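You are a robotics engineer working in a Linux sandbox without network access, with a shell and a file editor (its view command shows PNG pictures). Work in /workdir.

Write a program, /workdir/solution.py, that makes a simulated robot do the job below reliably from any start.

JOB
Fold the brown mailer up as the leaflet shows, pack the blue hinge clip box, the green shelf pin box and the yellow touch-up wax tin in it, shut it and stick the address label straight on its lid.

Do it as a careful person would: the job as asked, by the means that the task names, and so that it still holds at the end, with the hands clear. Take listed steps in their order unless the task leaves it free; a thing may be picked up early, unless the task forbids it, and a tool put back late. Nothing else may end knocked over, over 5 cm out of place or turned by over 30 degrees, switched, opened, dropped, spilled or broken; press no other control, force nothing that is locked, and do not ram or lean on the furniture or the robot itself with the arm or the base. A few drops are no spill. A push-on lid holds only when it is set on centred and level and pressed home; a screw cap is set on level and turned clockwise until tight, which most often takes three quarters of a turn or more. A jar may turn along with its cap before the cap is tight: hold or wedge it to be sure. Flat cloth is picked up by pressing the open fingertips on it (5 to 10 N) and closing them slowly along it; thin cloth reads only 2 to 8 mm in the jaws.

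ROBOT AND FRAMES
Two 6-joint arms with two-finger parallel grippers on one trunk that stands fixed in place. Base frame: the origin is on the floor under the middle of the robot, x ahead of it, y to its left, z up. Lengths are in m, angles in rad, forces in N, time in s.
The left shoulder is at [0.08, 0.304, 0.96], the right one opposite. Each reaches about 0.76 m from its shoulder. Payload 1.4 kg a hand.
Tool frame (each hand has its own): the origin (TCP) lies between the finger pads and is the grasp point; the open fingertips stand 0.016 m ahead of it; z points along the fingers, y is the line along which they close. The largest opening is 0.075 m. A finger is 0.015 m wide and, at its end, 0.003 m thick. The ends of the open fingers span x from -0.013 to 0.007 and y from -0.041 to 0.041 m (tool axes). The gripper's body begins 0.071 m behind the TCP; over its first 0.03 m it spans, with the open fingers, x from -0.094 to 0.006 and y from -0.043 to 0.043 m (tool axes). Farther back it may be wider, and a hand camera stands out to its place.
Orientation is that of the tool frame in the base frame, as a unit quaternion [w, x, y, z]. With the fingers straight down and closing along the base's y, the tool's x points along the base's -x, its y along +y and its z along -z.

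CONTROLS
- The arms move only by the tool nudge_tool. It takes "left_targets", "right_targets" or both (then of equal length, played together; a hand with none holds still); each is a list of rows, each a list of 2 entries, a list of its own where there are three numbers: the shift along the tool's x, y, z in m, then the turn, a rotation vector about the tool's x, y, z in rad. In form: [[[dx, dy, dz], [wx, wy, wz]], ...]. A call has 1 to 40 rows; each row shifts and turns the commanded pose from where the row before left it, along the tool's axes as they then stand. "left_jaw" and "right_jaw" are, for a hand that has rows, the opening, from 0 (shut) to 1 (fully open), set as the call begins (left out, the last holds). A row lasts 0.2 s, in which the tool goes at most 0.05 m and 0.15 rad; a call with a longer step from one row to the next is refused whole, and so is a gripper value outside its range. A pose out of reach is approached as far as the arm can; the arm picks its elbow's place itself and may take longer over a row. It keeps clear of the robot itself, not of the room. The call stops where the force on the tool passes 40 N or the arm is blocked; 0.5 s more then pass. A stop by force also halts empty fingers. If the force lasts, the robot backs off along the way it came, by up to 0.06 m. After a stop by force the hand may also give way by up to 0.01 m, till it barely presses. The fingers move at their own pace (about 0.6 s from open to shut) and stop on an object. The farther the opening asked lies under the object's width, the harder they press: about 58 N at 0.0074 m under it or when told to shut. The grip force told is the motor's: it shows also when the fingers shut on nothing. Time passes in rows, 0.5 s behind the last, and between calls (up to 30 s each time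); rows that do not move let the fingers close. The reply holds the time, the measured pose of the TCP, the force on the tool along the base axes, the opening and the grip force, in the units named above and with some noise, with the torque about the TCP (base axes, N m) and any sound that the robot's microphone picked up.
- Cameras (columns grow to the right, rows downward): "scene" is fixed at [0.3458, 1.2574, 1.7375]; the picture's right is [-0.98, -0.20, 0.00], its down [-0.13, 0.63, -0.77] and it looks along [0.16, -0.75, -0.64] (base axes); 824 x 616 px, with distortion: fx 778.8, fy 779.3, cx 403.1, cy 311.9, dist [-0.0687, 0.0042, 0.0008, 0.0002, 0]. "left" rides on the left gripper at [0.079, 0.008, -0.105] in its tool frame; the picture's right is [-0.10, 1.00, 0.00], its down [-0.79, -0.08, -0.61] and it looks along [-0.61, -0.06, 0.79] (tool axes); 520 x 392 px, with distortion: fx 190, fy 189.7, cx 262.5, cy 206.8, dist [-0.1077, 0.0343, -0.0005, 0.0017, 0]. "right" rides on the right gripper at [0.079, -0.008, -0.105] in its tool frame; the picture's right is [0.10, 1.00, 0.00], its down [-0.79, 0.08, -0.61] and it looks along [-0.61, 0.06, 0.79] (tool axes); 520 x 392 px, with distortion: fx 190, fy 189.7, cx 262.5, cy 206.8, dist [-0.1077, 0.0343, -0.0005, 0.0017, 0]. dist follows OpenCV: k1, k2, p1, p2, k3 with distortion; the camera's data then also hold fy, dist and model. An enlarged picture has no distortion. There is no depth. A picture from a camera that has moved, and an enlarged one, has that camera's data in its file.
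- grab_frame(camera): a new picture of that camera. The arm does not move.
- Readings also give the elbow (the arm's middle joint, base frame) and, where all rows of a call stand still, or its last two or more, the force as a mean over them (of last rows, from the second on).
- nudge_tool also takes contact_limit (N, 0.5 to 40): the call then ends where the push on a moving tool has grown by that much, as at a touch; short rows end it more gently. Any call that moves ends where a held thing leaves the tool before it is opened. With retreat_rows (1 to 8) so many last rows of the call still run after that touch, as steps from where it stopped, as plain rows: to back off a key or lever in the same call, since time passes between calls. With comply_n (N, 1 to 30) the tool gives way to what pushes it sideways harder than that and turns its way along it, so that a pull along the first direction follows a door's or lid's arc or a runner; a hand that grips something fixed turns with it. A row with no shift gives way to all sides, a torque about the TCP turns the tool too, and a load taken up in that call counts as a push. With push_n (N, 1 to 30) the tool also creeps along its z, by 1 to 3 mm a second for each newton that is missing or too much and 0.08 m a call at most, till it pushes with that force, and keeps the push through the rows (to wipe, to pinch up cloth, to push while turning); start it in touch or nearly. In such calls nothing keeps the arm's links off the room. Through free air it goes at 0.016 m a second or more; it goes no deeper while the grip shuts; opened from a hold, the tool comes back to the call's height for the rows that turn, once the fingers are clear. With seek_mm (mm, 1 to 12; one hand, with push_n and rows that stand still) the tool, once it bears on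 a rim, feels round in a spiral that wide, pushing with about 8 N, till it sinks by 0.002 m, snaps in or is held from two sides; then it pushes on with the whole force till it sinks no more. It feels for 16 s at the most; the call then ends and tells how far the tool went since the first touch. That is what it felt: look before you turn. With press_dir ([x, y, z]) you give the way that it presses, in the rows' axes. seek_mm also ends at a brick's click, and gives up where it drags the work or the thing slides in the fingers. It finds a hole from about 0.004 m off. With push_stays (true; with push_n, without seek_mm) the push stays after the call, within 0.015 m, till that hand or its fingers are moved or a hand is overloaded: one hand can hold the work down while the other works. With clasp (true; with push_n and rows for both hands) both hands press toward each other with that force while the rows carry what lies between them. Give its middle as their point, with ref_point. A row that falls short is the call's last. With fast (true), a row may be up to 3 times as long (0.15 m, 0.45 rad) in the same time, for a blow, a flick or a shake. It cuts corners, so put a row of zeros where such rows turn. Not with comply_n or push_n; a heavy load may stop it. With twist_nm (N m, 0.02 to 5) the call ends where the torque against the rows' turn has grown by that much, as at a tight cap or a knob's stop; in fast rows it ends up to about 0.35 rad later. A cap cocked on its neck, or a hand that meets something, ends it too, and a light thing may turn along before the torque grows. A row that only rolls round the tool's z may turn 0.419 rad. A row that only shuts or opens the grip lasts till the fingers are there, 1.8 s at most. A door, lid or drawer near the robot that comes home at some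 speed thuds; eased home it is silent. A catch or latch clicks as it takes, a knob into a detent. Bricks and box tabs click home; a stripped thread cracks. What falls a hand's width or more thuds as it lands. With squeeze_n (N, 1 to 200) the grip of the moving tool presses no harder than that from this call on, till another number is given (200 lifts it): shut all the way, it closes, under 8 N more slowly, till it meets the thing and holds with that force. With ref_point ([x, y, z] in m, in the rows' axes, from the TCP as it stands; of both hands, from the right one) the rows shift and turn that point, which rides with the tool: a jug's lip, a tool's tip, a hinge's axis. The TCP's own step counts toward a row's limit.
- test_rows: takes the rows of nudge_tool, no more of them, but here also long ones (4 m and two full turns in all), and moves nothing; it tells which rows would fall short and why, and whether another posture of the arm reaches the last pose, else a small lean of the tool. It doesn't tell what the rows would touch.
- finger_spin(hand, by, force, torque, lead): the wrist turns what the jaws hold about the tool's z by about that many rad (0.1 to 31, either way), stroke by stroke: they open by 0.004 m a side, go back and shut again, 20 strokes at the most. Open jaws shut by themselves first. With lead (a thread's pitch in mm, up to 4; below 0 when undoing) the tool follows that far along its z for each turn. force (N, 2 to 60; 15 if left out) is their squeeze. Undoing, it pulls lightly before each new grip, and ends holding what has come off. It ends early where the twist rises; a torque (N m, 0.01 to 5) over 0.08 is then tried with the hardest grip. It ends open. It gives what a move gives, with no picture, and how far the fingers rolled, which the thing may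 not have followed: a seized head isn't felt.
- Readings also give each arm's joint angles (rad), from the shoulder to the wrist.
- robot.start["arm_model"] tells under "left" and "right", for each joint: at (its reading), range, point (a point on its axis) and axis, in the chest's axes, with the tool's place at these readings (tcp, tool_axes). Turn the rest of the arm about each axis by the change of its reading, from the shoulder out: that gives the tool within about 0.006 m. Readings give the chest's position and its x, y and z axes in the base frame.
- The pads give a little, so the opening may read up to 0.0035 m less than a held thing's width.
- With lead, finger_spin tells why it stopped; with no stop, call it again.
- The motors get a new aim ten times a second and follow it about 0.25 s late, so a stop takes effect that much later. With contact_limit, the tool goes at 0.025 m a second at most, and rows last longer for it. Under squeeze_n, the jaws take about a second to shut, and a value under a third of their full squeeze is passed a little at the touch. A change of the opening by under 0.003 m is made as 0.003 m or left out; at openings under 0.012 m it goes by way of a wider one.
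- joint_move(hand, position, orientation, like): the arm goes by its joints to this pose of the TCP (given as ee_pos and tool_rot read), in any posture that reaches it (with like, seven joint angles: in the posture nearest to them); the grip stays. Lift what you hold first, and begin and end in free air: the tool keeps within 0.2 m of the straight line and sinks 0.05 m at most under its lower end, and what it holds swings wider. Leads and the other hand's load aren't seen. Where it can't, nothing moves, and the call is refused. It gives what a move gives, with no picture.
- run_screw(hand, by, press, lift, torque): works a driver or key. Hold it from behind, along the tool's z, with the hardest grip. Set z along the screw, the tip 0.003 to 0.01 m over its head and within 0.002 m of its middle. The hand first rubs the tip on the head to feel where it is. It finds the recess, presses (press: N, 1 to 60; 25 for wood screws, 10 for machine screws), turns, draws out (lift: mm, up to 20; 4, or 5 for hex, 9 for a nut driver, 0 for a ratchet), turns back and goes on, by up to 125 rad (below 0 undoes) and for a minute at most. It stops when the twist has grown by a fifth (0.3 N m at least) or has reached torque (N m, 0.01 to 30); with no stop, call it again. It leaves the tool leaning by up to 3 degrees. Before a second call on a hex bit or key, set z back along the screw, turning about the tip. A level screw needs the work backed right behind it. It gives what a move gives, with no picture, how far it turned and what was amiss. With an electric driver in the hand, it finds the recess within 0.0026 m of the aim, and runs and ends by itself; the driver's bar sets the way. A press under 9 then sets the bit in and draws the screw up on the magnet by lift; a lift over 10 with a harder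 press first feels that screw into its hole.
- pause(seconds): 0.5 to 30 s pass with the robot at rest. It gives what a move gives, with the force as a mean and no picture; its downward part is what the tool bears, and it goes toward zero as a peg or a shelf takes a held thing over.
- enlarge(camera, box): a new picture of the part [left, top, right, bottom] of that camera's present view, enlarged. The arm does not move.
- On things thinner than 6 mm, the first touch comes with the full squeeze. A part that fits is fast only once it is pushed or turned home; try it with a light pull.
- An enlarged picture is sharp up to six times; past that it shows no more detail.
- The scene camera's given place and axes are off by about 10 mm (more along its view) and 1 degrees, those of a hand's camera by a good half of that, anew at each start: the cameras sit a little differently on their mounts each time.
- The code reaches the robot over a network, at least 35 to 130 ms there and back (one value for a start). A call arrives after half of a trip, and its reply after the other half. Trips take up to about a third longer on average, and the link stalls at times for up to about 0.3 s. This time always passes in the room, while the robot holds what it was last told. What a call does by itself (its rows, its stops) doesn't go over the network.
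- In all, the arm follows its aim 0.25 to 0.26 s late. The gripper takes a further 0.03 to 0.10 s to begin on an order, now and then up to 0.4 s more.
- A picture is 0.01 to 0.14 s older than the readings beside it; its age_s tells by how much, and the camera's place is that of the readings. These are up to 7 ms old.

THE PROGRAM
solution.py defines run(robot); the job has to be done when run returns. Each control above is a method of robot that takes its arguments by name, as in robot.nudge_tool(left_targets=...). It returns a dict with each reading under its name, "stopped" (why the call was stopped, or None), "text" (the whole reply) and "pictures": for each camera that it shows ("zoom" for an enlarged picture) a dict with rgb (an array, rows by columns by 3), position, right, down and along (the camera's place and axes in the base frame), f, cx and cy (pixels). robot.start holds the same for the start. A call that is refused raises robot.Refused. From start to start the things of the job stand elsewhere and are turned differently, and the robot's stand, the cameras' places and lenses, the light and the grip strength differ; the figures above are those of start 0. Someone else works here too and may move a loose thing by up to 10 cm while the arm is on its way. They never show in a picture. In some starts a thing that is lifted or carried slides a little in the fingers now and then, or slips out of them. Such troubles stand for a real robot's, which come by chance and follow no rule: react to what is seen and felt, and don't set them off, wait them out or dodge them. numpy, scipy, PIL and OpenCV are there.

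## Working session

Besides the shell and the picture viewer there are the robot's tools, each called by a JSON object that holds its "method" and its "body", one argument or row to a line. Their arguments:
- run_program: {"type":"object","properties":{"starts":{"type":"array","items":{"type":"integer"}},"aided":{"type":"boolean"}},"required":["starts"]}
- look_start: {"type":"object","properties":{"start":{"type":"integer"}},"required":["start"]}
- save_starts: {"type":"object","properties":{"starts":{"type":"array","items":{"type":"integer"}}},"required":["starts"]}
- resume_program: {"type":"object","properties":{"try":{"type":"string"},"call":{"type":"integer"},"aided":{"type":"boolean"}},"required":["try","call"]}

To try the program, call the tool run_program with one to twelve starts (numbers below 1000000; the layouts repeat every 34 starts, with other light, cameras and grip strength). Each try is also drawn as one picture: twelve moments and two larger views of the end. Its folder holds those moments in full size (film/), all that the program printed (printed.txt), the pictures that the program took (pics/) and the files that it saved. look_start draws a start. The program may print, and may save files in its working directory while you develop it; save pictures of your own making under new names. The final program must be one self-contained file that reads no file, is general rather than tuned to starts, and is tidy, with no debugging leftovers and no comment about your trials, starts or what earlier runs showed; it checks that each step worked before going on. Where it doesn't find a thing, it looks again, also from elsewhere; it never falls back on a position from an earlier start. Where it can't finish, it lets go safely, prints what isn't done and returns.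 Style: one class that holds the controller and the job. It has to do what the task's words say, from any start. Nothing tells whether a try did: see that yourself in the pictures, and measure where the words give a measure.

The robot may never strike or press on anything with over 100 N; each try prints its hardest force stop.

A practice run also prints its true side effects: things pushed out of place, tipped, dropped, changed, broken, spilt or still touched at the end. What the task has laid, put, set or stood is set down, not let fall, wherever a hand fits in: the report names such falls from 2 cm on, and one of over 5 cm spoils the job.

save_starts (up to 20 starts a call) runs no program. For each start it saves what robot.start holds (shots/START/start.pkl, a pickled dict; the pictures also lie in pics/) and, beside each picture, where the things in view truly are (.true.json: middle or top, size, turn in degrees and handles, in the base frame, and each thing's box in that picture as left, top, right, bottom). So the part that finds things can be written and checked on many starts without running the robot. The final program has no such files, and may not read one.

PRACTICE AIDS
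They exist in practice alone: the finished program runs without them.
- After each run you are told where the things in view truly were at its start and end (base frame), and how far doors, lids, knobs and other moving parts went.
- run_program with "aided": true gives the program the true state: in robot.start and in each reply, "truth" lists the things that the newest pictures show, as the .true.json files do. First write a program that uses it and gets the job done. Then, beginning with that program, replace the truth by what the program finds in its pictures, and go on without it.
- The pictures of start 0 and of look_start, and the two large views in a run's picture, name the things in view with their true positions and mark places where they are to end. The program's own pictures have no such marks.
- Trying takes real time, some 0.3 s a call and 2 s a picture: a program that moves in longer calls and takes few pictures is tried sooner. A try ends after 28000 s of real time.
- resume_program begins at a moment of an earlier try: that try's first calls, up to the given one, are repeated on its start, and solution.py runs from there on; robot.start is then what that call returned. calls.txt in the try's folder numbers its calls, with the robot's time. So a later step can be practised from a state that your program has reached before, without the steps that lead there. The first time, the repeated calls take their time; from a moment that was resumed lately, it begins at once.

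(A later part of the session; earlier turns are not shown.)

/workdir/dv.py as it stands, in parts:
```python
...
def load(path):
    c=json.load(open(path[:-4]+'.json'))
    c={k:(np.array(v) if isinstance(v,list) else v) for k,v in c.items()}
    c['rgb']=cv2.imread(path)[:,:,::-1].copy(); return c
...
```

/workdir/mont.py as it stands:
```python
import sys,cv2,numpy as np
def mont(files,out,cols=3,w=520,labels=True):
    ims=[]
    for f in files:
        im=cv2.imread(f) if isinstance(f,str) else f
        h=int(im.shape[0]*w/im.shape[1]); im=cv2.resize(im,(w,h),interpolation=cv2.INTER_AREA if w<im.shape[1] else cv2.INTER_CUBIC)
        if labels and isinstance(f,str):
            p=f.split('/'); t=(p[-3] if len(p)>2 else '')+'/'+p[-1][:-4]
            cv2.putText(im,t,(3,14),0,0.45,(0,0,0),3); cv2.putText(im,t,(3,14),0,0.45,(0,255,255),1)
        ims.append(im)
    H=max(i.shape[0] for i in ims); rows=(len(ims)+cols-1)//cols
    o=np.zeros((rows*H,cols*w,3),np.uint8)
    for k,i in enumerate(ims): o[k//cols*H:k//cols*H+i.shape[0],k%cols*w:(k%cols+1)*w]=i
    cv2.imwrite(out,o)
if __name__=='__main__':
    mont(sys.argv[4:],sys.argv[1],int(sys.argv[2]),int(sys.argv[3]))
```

View /workdir/v/a.png

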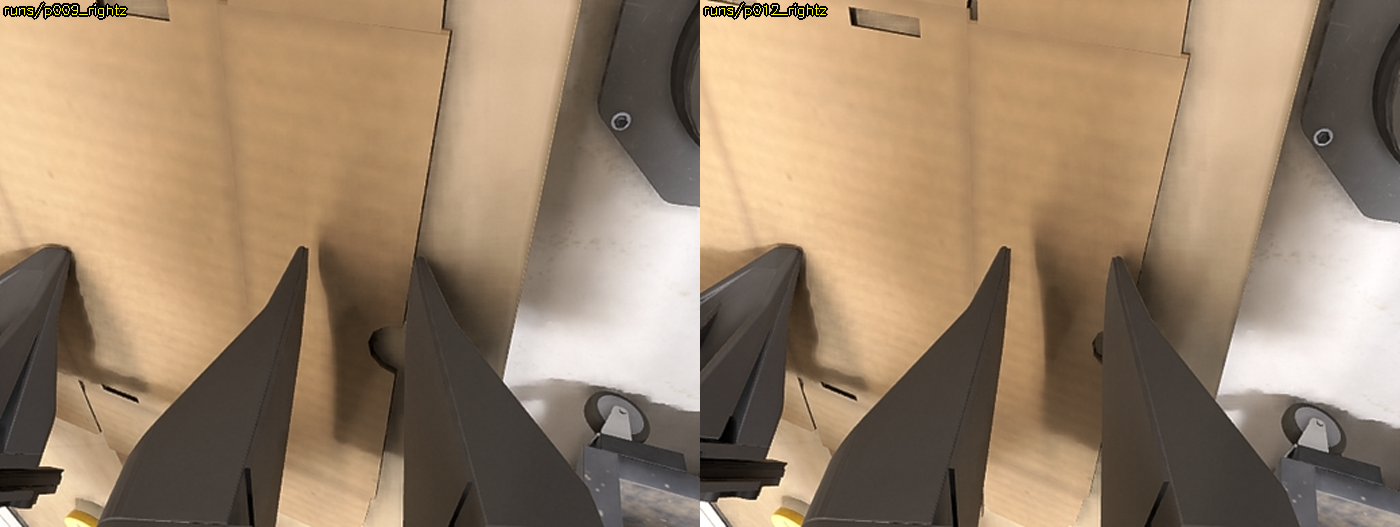

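```bash
cd /workdir; ls; cat lib.py
```

```text
__pycache__
dv.py
exp1.py
exp2.py
exp3.py
exp4.py
id1.py
last
lib.py
mk
mont.py
pics
runs
shots
solution.py
start0
v
import time
import numpy as np
import cv2
from scipy.spatial.transform import Rotation as Rot
np.set_printoptions(precision=4,suppress=True,linewidth=200)
HANDS=('left','right')
TABLE=0.74
def unit(v):
    v=np.asarray(v,float); return v/np.linalg.norm(v)
def rexp(w): return cv2.Rodrigues(np.asarray(w,float).reshape(3,1))[0]
def rlog(R): return Rot.from_matrix(R).as_rotvec()
def rz(a): return rexp([0,0,a])
def quat2R(q): return Rot.from_quat([q[1],q[2],q[3],q[0]]).as_matrix()
def R2quat(R):
    q=Rot.from_matrix(R).as_quat(); return [float(q[3]),float(q[0]),float(q[1]),float(q[2])]
def T(R=np.eye(3),p=(0,0,0)):
    M=np.eye(4); M[:3,:3]=R; M[:3,3]=p; return M
def inv(M): return T(M[:3,:3].T,-M[:3,:3].T@M[:3,3])
def ap(M,P): return np.asarray(P,float)@M[:3,:3].T+M[:3,3]
def axes(z,x):
    z=unit(z); x=np.asarray(x,float); x=unit(x-z*(x@z)); return np.column_stack([x,np.cross(z,x),z])
TIP=np.array([-0.001,0,0.016])
def at(p,R,pt=TIP): return T(R,np.asarray(p,float)-R@pt)
def between(A,B,s,pt=TIP):
    R=A[:3,:3]@rexp(s*rlog(A[:3,:3].T@B[:3,:3])); return at((1-s)*ap(A,pt)+s*ap(B,pt),R,pt)
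class Kin:
    def __init__(s,m,chest=(0,0,0.96)):
        k=[0,1,3,4,5,6]
        s.at=np.array(m['at'])[k]; s.rng=np.array(m['range'])[k]; s.pt=np.array(m['point'])[k]+chest
        s.ax=np.array([unit(m['axis'][i]) for i in k])
        U,_,V=np.linalg.svd(np.array(m['tool_axes']).T); s.M=T(U@V,np.array(m['tcp'])+chest)
    def chain(s,q):
        G=np.eye(4); out=[]
        for i in range(6):
            R=rexp(s.ax[i]*(q[i]-s.at[i])); G=G@T(R,s.pt[i]-R@s.pt[i]); out.append(G)
        return out
    def fk(s,q):
        C=s.chain(q); M=C[-1]@s.M
        P=np.array([ap(C[i],s.pt[i]) for i in range(6)]); A=np.array([C[i][:3,:3]@s.ax[i] for i in range(6)])
        return M,np.vstack([np.cross(A,M[:3,3]-P).T,A.T]),P
    def ik(s,M,q=None):
        q=np.array(s.at if q is None else q,float)
        for it in range(60):
            F,J,_=s.fk(q); e=np.r_[M[:3,3]-F[:3,3],0.2*rlog(M[:3,:3]@F[:3,:3].T)]; J[3:]*=0.2
            if np.abs(e).max()<1e-4: break
            d=np.linalg.solve(J.T@J+1e-4*np.eye(6),J.T@e); q=np.clip(q+d*min(1,0.5/np.abs(d).max()),s.rng[:,0],s.rng[:,1])
        return q,np.linalg.norm(e)
    def margin(s,q): return np.minimum(q-s.rng[:,0],s.rng[:,1]-q).min()
class Dev:
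    def __init__(s,robot):
        s.robot=robot; s.r=robot.start; s.truth={}; s.n=0
        s.rec=[]; s.pics=[]
        s.take(robot.start,0); s.cmd={h:s.pose(h) for h in HANDS}
    def take(s,r,n=1):
        s.n+=n
        if 'left_ee_pos' in r: s.r=r
        for t in r.get('truth',[]): s.truth[t['name'].replace('brown mailer ','')]=dict(t,n=s.n)
        return r
    def pose(s,h): return T(quat2R(s.r[h+'_tool_rot']),s.r[h+'_ee_pos'])
    def q(s,h): return np.array(s.r[h+'_joint angles'])[[0,1,3,4,5,6]]
    def box(s):
        m=s.truth['brown mailer']; a=np.radians(m['yaw'])
        w=s.truth.get('front wall')
        return T(rz(a),[m['centre'][0],m['centre'][1],TABLE])
    def angles(s):
        sh=lambda k:''.join(w[0] for w in k.split()) if ' ' in k else k
        m=s.truth['brown mailer']
        return ' '.join(f"{sh(k)}={t['now']:.0f}" for k,t in sorted(s.truth.items()) if 'now' in t and t['n']==s.n and abs(t['now'])>0.6)+f" box={m['centre']} {m['yaw']} t{m['tilt']}"
    def move(s,left=None,right=None,v=0.2,w=0.6,jaw={},hold=0,**kw):
        paths={h:([p] if isinstance(p,np.ndarray) else list(p)) for h,p in (('left',left),('right',right)) if p is not None}
        for h in jaw: paths.setdefault(h,[s.cmd[h]])
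        N=max(len(p) for p in paths.values())
        for h in paths: paths[h]=[s.cmd[h]]+paths[h]+[paths[h][-1]]*(N-len(paths[h]))
        seq={h:[s.cmd[h]] for h in paths}
        for i in range(N):
            n=1
            for h,p in paths.items():
                ang=np.linalg.norm(rlog(p[i][:3,:3].T@p[i+1][:3,:3]))
                n=max(n,np.ceil((np.linalg.norm(ap(p[i],TIP)-ap(p[i+1],TIP))+0.016*ang)/(v*0.2)-1e-6),np.ceil(ang/(w*0.2)-1e-6))
            for h,p in paths.items(): seq[h]+=[between(p[i],p[i+1],(k+1)/n) for k in range(int(n))]
        for h in seq: seq[h]+=[seq[h][-1]]*hold
        L=len(next(iter(seq.values())))-1
        for a in range(0,L,40):
            args=dict(kw)
            for h,q in seq.items():
                D=[inv(q[i])@q[i+1] for i in range(a,min(L,a+40))]
                args[h+'_targets']=[[d[:3,3].tolist(),rlog(d[:3,:3]).tolist()] for d in D]
                if h in jaw and a==0: args[h+'_jaw']=float(jaw[h])
            r=s.take(s.robot.nudge_tool(**args))
            for h in seq: s.cmd[h]=seq[h][min(L,a+40)]
            s.rec.append(dict(n=s.n,cmd={h:s.cmd[h].copy() for h in HANDS},r={k:v for k,v in r.items() if k not in('pictures','text')}))
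            extra=[l for l in r['text'].split('\n') if not l.startswith(('t:','left_','right_','chest','left joints','right joints'))]
            if extra: print('   !!',s.n,' | '.join(extra)[:400])
            bad=[h for h in seq if r['stopped'] or h+' hand out of reach' in r['text']]
            for h in bad: s.resync(h)
            if bad: return r
        return r
    def resync(s,h): s.cmd[h]=s.pose(h)
    def jmove(s,h,M):
        r=s.take(s.robot.joint_move(hand=h,position=M[:3,3].tolist(),orientation=R2quat(M[:3,:3]))); s.cmd[h]=M; return r
    def keep(s,c,p):
        import pickle
        cv2.imwrite(f'p{s.n:03d}_{c}.png',p['rgb'][:,:,::-1])
        pickle.dump(dict({k:v for k,v in p.items() if k!='rgb'},cam=c,r={k:v for k,v in s.r.items() if k not in('pictures','text')},truth=s.truth,cmd=s.cmd),open(f'p{s.n:03d}_{c}.pkl','wb')); return p
    def save(s):
        import pickle
        pickle.dump(s.rec,open('rec.pkl','wb'))
    def grab(s,c): return s.keep(c,s.take(s.robot.grab_frame(camera=c))['pictures'][c])
    def zoom(s,c,box): return s.keep(c+'z',s.take(s.robot.enlarge(camera=c,box=[int(b) for b in box]))['pictures']['zoom'])
    def zoom_at(s,p,half):
        c=s.scene; d=np.asarray(p)-c['position']; z=d@c['along']; u=c['cx']+c['f']*(d@c['right'])/z; v=c['cy']+c['f']*(d@c['down'])/z; k=half*c['f']/z
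        u=np.clip(u,k*1.33,823-k*1.33); v=np.clip(v,k,615-k)
        return s.zoom('scene',[u-k*1.33,v-k,u+k*1.33,v+k])
    def log(s,tag,h,B=None):
        B=np.eye(4) if B is None else B
        M=s.pose(h); tip=ap(inv(B)@M,TIP); c=ap(inv(B)@s.cmd[h],TIP)
        print(f"{s.n:3d} {tag} {h[0]} tip{np.round(tip*1e3,1)} lag{np.round((c-tip)*1e3,1)} F{np.round(B[:3,:3].T@s.r[h+'_force'],0)} w{s.r[h+'_gripper_width']*1e3:.1f}",s.angles())
def lean(az,tilt):
    a,t=np.radians([az,tilt]); return np.array([np.sin(t)*np.cos(a),np.sin(t)*np.sin(a),-np.cos(t)])
def cs(a): return np.cos(np.radians(a)),np.sin(np.radians(a))
KP=np.array([80,80,80,10,10,10.])
FR=np.array([4,13,7,6,7,7.])*1e-3
class Imp(Dev):
    def __init__(s,robot):
        super().__init__(robot)
        s.K={h:Kin(robot.start['arm_model'][h]) for h in HANDS}
        s.des={h:s.pose(h) for h in HANDS}; s.F={h:np.zeros(3) for h in HANDS}
        s.qd={h:s.K[h].ik(s.des[h],s.q(h))[0] for h in HANDS}; s.fr={h:np.zeros(6) for h in HANDS}
    def resync(s,h):
        s.cmd[h]=s.pose(h); s.des[h]=s.pose(h); s.F[h]=np.zeros(3); s.qd[h]=s.q(h); s.fr[h]=np.zeros(6)
    def go(s,left=None,right=None,v=0.15,w=0.6,jaw={},hold=0,**kw):
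        paths={}
        for h,p in (('left',left),('right',right)):
            if p is None: continue
            p=p if isinstance(p,list) else [p]
            paths[h]=[(x,np.zeros(3)) if isinstance(x,np.ndarray) else (x[0],np.asarray(x[1],float)) for x in p]
        for h in jaw: paths.setdefault(h,[(s.des[h],s.F[h])])
        N=max(len(p) for p in paths.values())
        for h in paths: paths[h]=[(s.des[h],s.F[h])]+paths[h]+[paths[h][-1]]*(N-len(paths[h]))
        seq={h:[] for h in paths}
        for i in range(N):
            n=1
            for h,p in paths.items():
                ang=np.linalg.norm(rlog(p[i][0][:3,:3].T@p[i+1][0][:3,:3]))
                n=max(n,np.ceil(np.linalg.norm(ap(p[i][0],TIP)-ap(p[i+1][0],TIP))/(v*0.2)-1e-6),np.ceil(ang/(w*0.2)-1e-6),np.ceil(np.linalg.norm(p[i][1]-p[i+1][1])/4))
            for h,p in paths.items():
                for k in range(int(n)):
                    u=(k+1)/n; M=between(p[i][0],p[i+1][0],u); F=(1-u)*p[i][1]+u*p[i+1][1]
                    q,e=s.K[h].ik(M,s.qd[h])
                    if e>2e-3: print('   IK',h,i,k,round(e,4),q)
                    _,J,_=s.K[h].fk(q)
                    s.fr[h]=np.clip(s.fr[h]+4*(q-s.qd[h]),-FR,FR); s.qd[h]=q
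                    tau=J.T@np.r_[F,np.cross(M[:3,:3]@TIP,F)]
                    qc=np.clip(q+tau/KP+s.fr[h],s.K[h].rng[:,0]+0.01,s.K[h].rng[:,1]-0.01)
                    seq[h].append(s.K[h].fk(qc)[0]); s.des[h]=M; s.F[h]=F
        return s.move(v=0.24,w=0.74,jaw=jaw,hold=hold,**seq,**kw)
    def log(s,tag,h,B=None):
        B=np.eye(4) if B is None else B
        M=s.pose(h); tip=ap(inv(B)@M,TIP); c=ap(inv(B)@s.des[h],TIP)
        q=s.q(h); qc,_=s.K[h].ik(s.cmd[h],q); _,J,_=s.K[h].fk(q)
        J=J[:3]+np.cross(J[3:].T,M[:3,:3]@TIP).T; W=1/(KP*FR)
        F=np.linalg.lstsq(J.T*W[:,None],W*KP*(qc-q-s.fr[h]),rcond=None)[0]
        f=lambda v,n=0:'['+' '.join(f'{x:.{n}f}' for x in v)+']'
        print(f"{s.n:3d} {tag} {h[0]} tip{f(tip*1e3)} err{f((tip-c)*1e3,1)} F{f(B[:3,:3].T@F,1)}",s.angles())
```

View /workdir/start0/pics/000_scene.png

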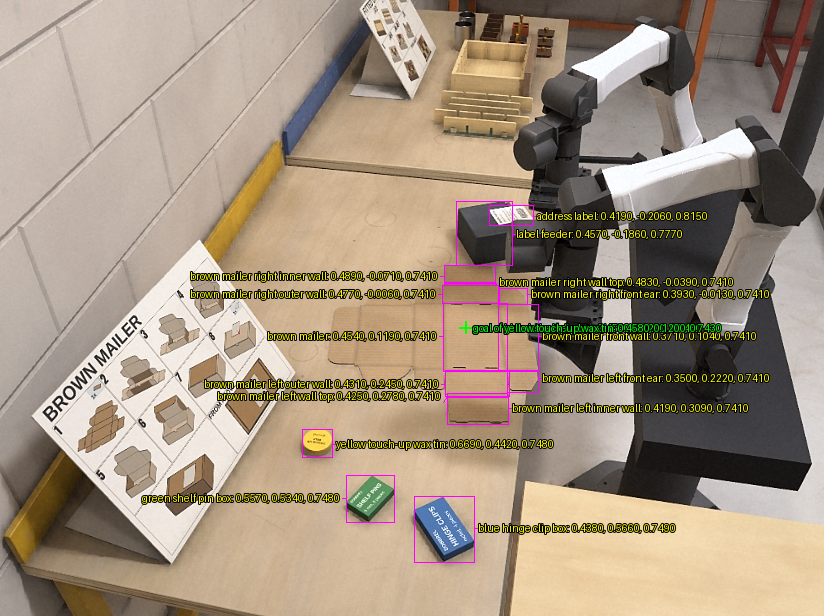

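```bash
cd /workdir; cat exp4.py; cat exp3.py; cat dv.py; python3 -c "
import json
for t in json.load(open('shots/32/pics/000_scene.true.json')) if True else []: print(t)
" | cut -c1-420
```

```text
def run(robot):
    d=Imp(robot); d.scene=d.grab('scene'); B=d.box(); Rb=B[:3,:3]
    RL=axes(lean(20,35),[0,-1,0])
    L=lambda x,y,z,F=(0,0,0):(B@at([x,y,z],RL),Rb@F)
    RR=axes(lean(90,20),[1,0,0]); pt=TIP+[0,-np.sign(RR[1,1])*0.016,0]
    Rr=lambda x,y,z,F=(0,0,0):(B@at([x,y,z],RR,pt),Rb@F)
    X=0.03
    d.go(left=L(0,0.0,0.1),jaw={'left':0,'right':0.4})
    d.go(left=L(0,0.0,0.01)); d.go(left=[L(0,0.0,0.003),L(0,0.0,0.003,(0,0,-6)),L(0,0.04,0.003,(0,2,-6)),L(0,0.04,0.003),L(0,0.04,0.03)],v=0.05); d.log('drag','left',B)
    B=d.box(); Rb=B[:3,:3]
    d.go(left=L(0.0,0.04,0.01),right=[Rr(X,-0.128,0.1),Rr(X,-0.128,0.01)])
    d.go(left=[L(0,0.04,0.003),L(0,0.04,0.003,(0,-3,-20))],right=[Rr(X,-0.128,0),Rr(X,-0.128,0,(0,0,-3))],v=0.03); d.log('down','right',B)
    zt=ap(inv(B)@d.pose('right'),pt)[2]
    d.go(right=[Rr(X,-0.113,zt,(0,3,-3)),Rr(X,-0.113,zt,(0,10,-3))],left=L(0,0.04,0.003,(0,-6,-20)),v=0.03); d.log('in','right',B)
    r0=-ap(inv(B)@d.pose('right'),pt)[1]-0.0555
    for a in (5,10,20,35,50):
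        c,s=cs(a); d.go(right=Rr(X,-0.0555-r0*c,zt+r0*s,(0,10*c+2*s,-10*s+2*c)),v=0.03); d.log(f'arc{a}','right',B)
        if a in(5,20): d.zoom('right',[130,100,390,296])
    d.go(right=[Rr(X,-0.0555-r0*c,zt+r0*s),Rr(X,-0.125,0.04)],left=L(0,0.04,0.003,(0,0,-14)),v=0.05); d.log('off','right',B)
    d.go(right=B@at([X,-0.135,0.04],RR),jaw={'right':0},hold=3); pt=TIP; RR=axes(lean(90,35),[1,0,0])
    def P(b):
        c,s=cs(b); return Rr(X,-0.0555-0.045*c-0.004*s,0.0015+0.045*s-0.004*c)
    d.go(right=Rr(X,-0.125,0.01))
    for a in (70,90,110,130,150):
        lo=max(15,a-70)
        d.go(right=[P(b) for b in range(lo,a+1,5)],v=0.1,hold=3); d.log(f'push{a}','right',B)
        d.go(right=[P(b) for b in range(a,lo-1,-5)],v=0.1); d.log(f'back','right',B)
    for t in (2,10):
        d.take(robot.pause(seconds=t)); d.log(f'wait{t}','right',B)
def run(robot):
    d=Dev(robot); d.scene=d.grab('scene'); B=d.box()
    rng=np.random.default_rng(1)
    K={h:Kin(robot.start['arm_model'][h]) for h in HANDS}
    for h,sg in (('left',1),('right',-1)):
        o='right' if sg>0 else 'left'
        d.move(**{o:at([0.25,-sg*0.42,0.97],axes([0,0,-1],[-1,0,0]))},jaw={h:0})
        k=0
        while k<26:
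            R=axes(lean(rng.uniform(0,360),rng.uniform(0,40)),lean(-90+rng.uniform(-100,100),90))
            M=B@at([rng.uniform(-.1,.1),rng.uniform(-.05,.12),rng.uniform(.04,.14)],R)
            q,e=K[h].ik(M,d.q(h))
            if e>1e-3 or K[h].margin(q)<0.2: continue
            k+=1
            d.move(**{h:M},jaw={h:k%2},hold=2); d.grab(h); d.zoom(h,[90,20,430,277])
            if k%3==0:
                d.move(**{h:T(p=rng.normal(0,0.006,3))@M},hold=2); d.zoom(h,[90,20,430,277])
        for R in (axes(lean(0,0),[0,-1,0]),axes(lean(90-90*sg,30),[0,-1,0]),axes(lean(90,25),[sg,0,0])):
            d.move(**{h:B@at([0,0,0.05],R)},jaw={h:0})
            for z in (0.01,0,-0.01,-0.02,-0.03,-0.01,0.02):
                d.move(**{h:B@at([0,0,z],R)},v=0.1,hold=3); d.log('press',h,B)
                if z in (0.01,0,-0.02,-0.03): d.grab(h)
        d.move(**{h:B@at([0,0,0.15],R)})
    d.save()
import json,glob,pickle,numpy as np,cv2
from lib import *
def load(path):
    c=json.load(open(path[:-4]+'.json'))
    c={k:(np.array(v) if isinstance(v,list) else v) for k,v in c.items()}
    c['rgb']=cv2.imread(path)[:,:,::-1].copy(); return c
def proj(c,P):
    d=np.asarray(P,float)-c['position']; z=d@c['along']; x=d@c['right']/z; y=d@c['down']/z
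    if 'dist' in c:
        k1,k2,p1,p2,k3=c['dist']; r2=x*x+y*y; g=1+k1*r2+k2*r2*r2
        x,y=x*g+2*p1*x*y+p2*(r2+2*x*x),y*g+p1*(r2+2*y*y)+2*p2*x*y
    return np.stack([c['cx']+c['f']*x,c['cy']+c.get('fy',c['f'])*y],-1)
def rect(c,O,U,V,ur,vr,res,grid=0.01):
    us=np.arange(ur[0],ur[1],res); vs=np.arange(vr[1],vr[0],-res)
    P=np.asarray(O)+us[None,:,None]*np.asarray(U)+vs[:,None,None]*np.asarray(V)
    uv=proj(c,P).astype(np.float32); im=cv2.remap(c['rgb'],uv[...,0],uv[...,1],cv2.INTER_CUBIC)[:,:,::-1].copy()
    if grid:
        ov=im.copy()
        for g in np.arange(np.ceil(ur[0]/grid),ur[1]/grid):
            x=int(round((g*grid-ur[0])/res)); cv2.line(ov,(x,0),(x,im.shape[0]),(255,255,0) if g%5 else (0,0,255),1); cv2.putText(im,f'{g*grid*100:.0f}',(x+1,10),0,0.35,(0,255,0),1)
        for g in np.arange(np.ceil(vr[0]/grid),vr[1]/grid):
            y=int(round((vr[1]-g*grid)/res)); cv2.line(ov,(0,y),(im.shape[1],y),(255,255,0) if g%5 else (0,0,255),1); cv2.putText(im,f'{g*grid*100:.0f}',(0,y-1),0,0.35,(0,255,0),1)
        im=cv2.addWeighted(im,0.75,ov,0.25,0)
    return im
time_s
things
```

```bash
cd /workdir; ls runs/; ls runs/016*; cat runs/016*/printed.txt | tail -30; ls runs/006_start24/pics
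```

```text
003_start0
004_start12
005_start0
006_start24
007_start32
008_start32
009_start32
010_start32
011_start32
012_start32
013_start32
014_start32
015_start32
016_start32
calls.txt
film
film.png
p001_scene.pkl
p001_scene.png
p009_rightz.pkl
p009_rightz.png
p012_rightz.pkl
p012_rightz.png
pics
printed.txt
solution.py
  4 drag l tip[1 39 29] err[0.7 -1.5 -0.7] F[-0.2 -0.0 -0.3]  box=[0.438, -0.016, 0.742] -96.0 t0
  6 down r tip[30 -113 6] err[0.4 -0.4 0.8] F[-0.0 0.6 -4.4]  box=[0.438, -0.016, 0.741] -96.0 t0
  7 in r tip[31 -95 7] err[0.6 2.9 1.0] F[-0.3 9.4 -1.8]  box=[0.438, -0.016, 0.741] -96.0 t0
  8 arc5 r tip[30 -94 9] err[0.4 0.8 -1.6] F[0.0 9.7 1.6] fw=1 box=[0.438, -0.016, 0.741] -96.0 t0
 10 arc10 r tip[30 -94 13] err[0.5 0.5 -2.9] F[0.0 9.5 1.7] fw=5 box=[0.438, -0.016, 0.741] -96.0 t0
 11 arc20 r tip[32 -92 16] err[1.9 -0.2 -8.5] F[0.1 8.3 1.9]  box=[0.438, -0.016, 0.741] -96.0 t0
 13 arc35 r tip[24 -46 47] err[-5.9 39.6 9.3] F[0.2 -0.6 0.6]  box=[0.438, -0.016, 0.741] -96.0 t0
 14 arc50 r tip[28 -48 48] err[-1.9 27.2 -0.5] F[-0.0 0.1 0.1]  box=[0.438, -0.016, 0.741] -96.0 t0
 15 off r tip[30 -109 45] err[-0.1 0.6 -0.6] F[-0.2 0.2 0.2]  box=[0.438, -0.016, 0.741] -96.0 t0
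 18 push70 r tip[32 -76 41] err[1.8 -1.0 -1.0] F[-0.0 -0.5 0.7]  box=[0.438, -0.016, 0.741] -96.0 t0
 19 back r tip[30 -101 8] err[0.2 -1.2 -0.9] F[-0.1 0.3 0.0]  box=[0.438, -0.016, 0.741] -96.0 t0
 20 push90 r tip[32 -60 46] err[2.0 -0.6 -0.4] F[-0.3 -0.3 0.8]  box=[0.438, -0.016, 0.741] -96.0 t0
 21 back r tip[29 -100 12] err[-0.7 -0.5 -1.1] F[-0.3 0.5 -0.1]  box=[0.438, -0.016, 0.741] -96.0 t0
 22 push110 r tip[30 -45 44] err[0.2 -0.8 -1.5] F[-0.2 0.9 -0.9]  box=[0.438, -0.016, 0.741] -96.0 t0
 23 back r tip[29 -92 26] err[-1.0 0.4 -1.1] F[0.1 -0.5 0.9]  box=[0.438, -0.016, 0.741] -96.0 t0
 24 push130 r tip[34 -35 36] err[3.6 -5.6 -3.0] F[-0.6 2.6 -1.7]  box=[0.438, -0.016, 0.741] -96.0 t0
 25 back r tip[27 -81 39] err[-2.7 0.7 0.3] F[-0.1 0.9 -1.0]  box=[0.438, -0.016, 0.741] -96.0 t0
 26 push150 r tip[34 -21 24] err[4.4 -2.8 -3.3] F[-1.0 1.5 -0.8]  box=[0.438, -0.016, 0.741] -96.0 t0
 27 back r tip[27 -67 45] err[-2.8 0.5 -0.6] F[-0.2 1.4 -1.4]  box=[0.438, -0.016, 0.741] -96.0 t0
 28 wait2 r tip[27 -67 45] err[-2.7 0.4 -0.5] F[-0.2 1.4 -1.4]  box=[0.438, -0.016, 0.741] -96.0 t0
 29 wait10 r tip[27 -67 45] err[-2.6 0.1 -0.4] F[-0.1 1.7 -1.8]  box=[0.438, -0.016, 0.741] -96.0 t0
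000_left.json
000_left.png
000_right.json
000_right.png
000_scene.json
000_scene.png
001_scene.json
001_scene.png
003_zoom.json
003_zoom.png
004_zoom.json
004_zoom.png
005_zoom.json
005_zoom.png
006_zoom.json
006_zoom.png
007_zoom.json
007_zoom.png
010_zoom.json
010_zoom.png
011_zoom.json
011_zoom.png
013_zoom.json
013_zoom.png
014_zoom.json
014_zoom.png
017_zoom.json
017_zoom.png
018_zoom.json
018_zoom.png
020_zoom.json
020_zoom.png
021_zoom.json
021_zoom.png
```

```bash
cd /workdir; python3 -c "
import json
for t in json.load(open('shots/32/pics/000_scene.true.json'))['things']: print(t)
" | cut -c1-520; python3 mont.py v/a.png 2 1400 runs/006_start24/pics/003_zoom.png runs/006_start24/pics/010_zoom.png runs/006_start24/pics/011_zoom.png runs/006_start24/pics/013_zoom.png; ls runs/004_start12/pics
```

```text
{'name': 'brown mailer', 'centre': [0.418, -0.009, 0.741], 'size': [0.196, 0.111, 0.003], 'yaw': -96.0, 'tilt': 0, 'foot_top_z': [0.74, 0.743], 'box': [440, 301, 515, 398]}
{'name': 'blue hinge clip box', 'centre': [0.505, 0.387, 0.749], 'size': [0.09, 0.052, 0.018], 'yaw': 174.0, 'tilt': 0, 'foot_top_z': [0.74, 0.758], 'box': [324, 493, 395, 555]}
{'name': 'brown mailer inside', 'top': [0.422, -0.01, 0.743], 'size': [0.152, 0.084], 'yaw': -96.0}
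{'name': 'green shelf pin box', 'centre': [0.487, 0.286, 0.748], 'size': [0.064, 0.044, 0.016], 'yaw': 15.0, 'tilt': 0, 'foot_top_z': [0.74, 0.756], 'box': [374, 452, 418, 486]}
{'name': 'yellow touch-up wax tin', 'centre': [0.572, 0.26, 0.748], 'size': [0.048, 0.048, 0.016], 'yaw': -102.0, 'tilt': 0, 'foot_top_z': [0.74, 0.756], 'box': [338, 422, 368, 453]}
{'name': 'address label', 'centre': [0.525, -0.321, 0.815], 'size': [0.06, 0.08, 0.0], 'yaw': -111.0, 'tilt': 0, 'foot_top_z': [0.815, 0.816], 'box': [463, 185, 510, 208]}
{'name': 'brown mailer left front ear', 'centre': [0.347, 0.118, 0.741], 'handles': [[0.353, 0.136, 0.741]], 'moves': 'turns', 'axis': [1.0, -0.1, 0.0], 'pivot': [0.342, 0.093, 0.741], 'now': -0.0, 'shut_open': [90.0, 0.0], 'box': [491, 396, 532, 428]}
{'name': 'brown mailer left inner wall', 'centre': [0.438, 0.183, 0.741], 'handles': [[0.44, 0.204, 0.741]], 'moves': 'turns', 'axis': [1.0, -0.1, 0.0], 'pivot': [0.435, 0.154, 0.741], 'now': 0.0, 'shut_open': [90.0, 0.0], 'box': [413, 401, 483, 454]}
{'name': 'brown mailer left wall top', 'centre': [0.434, 0.151, 0.741], 'moves': 'turns', 'axis': [1.0, -0.1, 0.0], 'pivot': [0.434, 0.147, 0.741], 'now': 0.0, 'shut_open': [90.0, 0.0], 'box': [426, 398, 485, 426]}
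{'name': 'brown mailer right inner wall', 'centre': [0.399, -0.202, 0.741], 'handles': [[0.397, -0.223, 0.741]], 'moves': 'turns', 'axis': [-1.0, 0.1, 0.0], 'pivot': [0.402, -0.173, 0.741], 'now': 0.0, 'shut_open': [90.0, 0.0], 'box': [496, 261, 511, 281]}
{'name': 'brown mailer left outer wall', 'centre': [0.431, 0.118, 0.741], 'moves': 'turns', 'axis': [1.0, -0.1, 0.0], 'pivot': [0.428, 0.088, 0.741], 'now': -0.0, 'shut_open': [90.0, 0.0], 'box': [426, 372, 499, 424]}
{'name': 'label feeder', 'centre': [0.565, -0.336, 0.777], 'size': [0.12, 0.118, 0.075], 'yaw': -111.0, 'tilt': 0, 'foot_top_z': [0.74, 0.815], 'box': [431, 168, 507, 230]}
{'name': 'brown mailer right wall top', 'centre': [0.403, -0.17, 0.741], 'moves': 'turns', 'axis': [-1.0, 0.1, 0.0], 'pivot': [0.403, -0.166, 0.741], 'now': 0.0, 'shut_open': [90.0, 0.0], 'box': [495, 278, 506, 283]}
{'name': 'brown mailer right front ear', 'centre': [0.323, -0.12, 0.741], 'handles': [[0.325, -0.139, 0.741]], 'moves': 'turns', 'axis': [-1.0, 0.1, 0.0], 'pivot': [0.324, -0.095, 0.741], 'now': -0.0, 'shut_open': [90.0, 0.0]}
{'name': 'brown mailer front wall', 'centre': [0.334, -0.001, 0.741], 'moves': 'turns', 'axis': [0.1, 1.0, 0.0], 'pivot': [0.363, -0.004, 0.741], 'now': 0.0, 'shut_open': [90.0, 0.0], 'box': [500, 389, 532, 410]}
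{'name': 'brown mailer left back ear', 'centre': [0.513, 0.101, 0.741], 'handles': [[0.511, 0.12, 0.741]], 'moves': 'turns', 'axis': [1.0, -0.1, 0.0], 'pivot': [0.513, 0.076, 0.741], 'now': 0.0, 'shut_open': [90.0, 0.0], 'box': [407, 359, 439, 392]}
000_left.json
000_left.png
000_right.json
000_right.png
000_scene.json
000_scene.png
001_zoom.json
001_zoom.png
002_zoom.json
002_zoom.png
003_zoom.json
003_zoom.png
004_zoom.json
004_zoom.png
005_zoom.json
005_zoom.png
006_zoom.json
006_zoom.png
```

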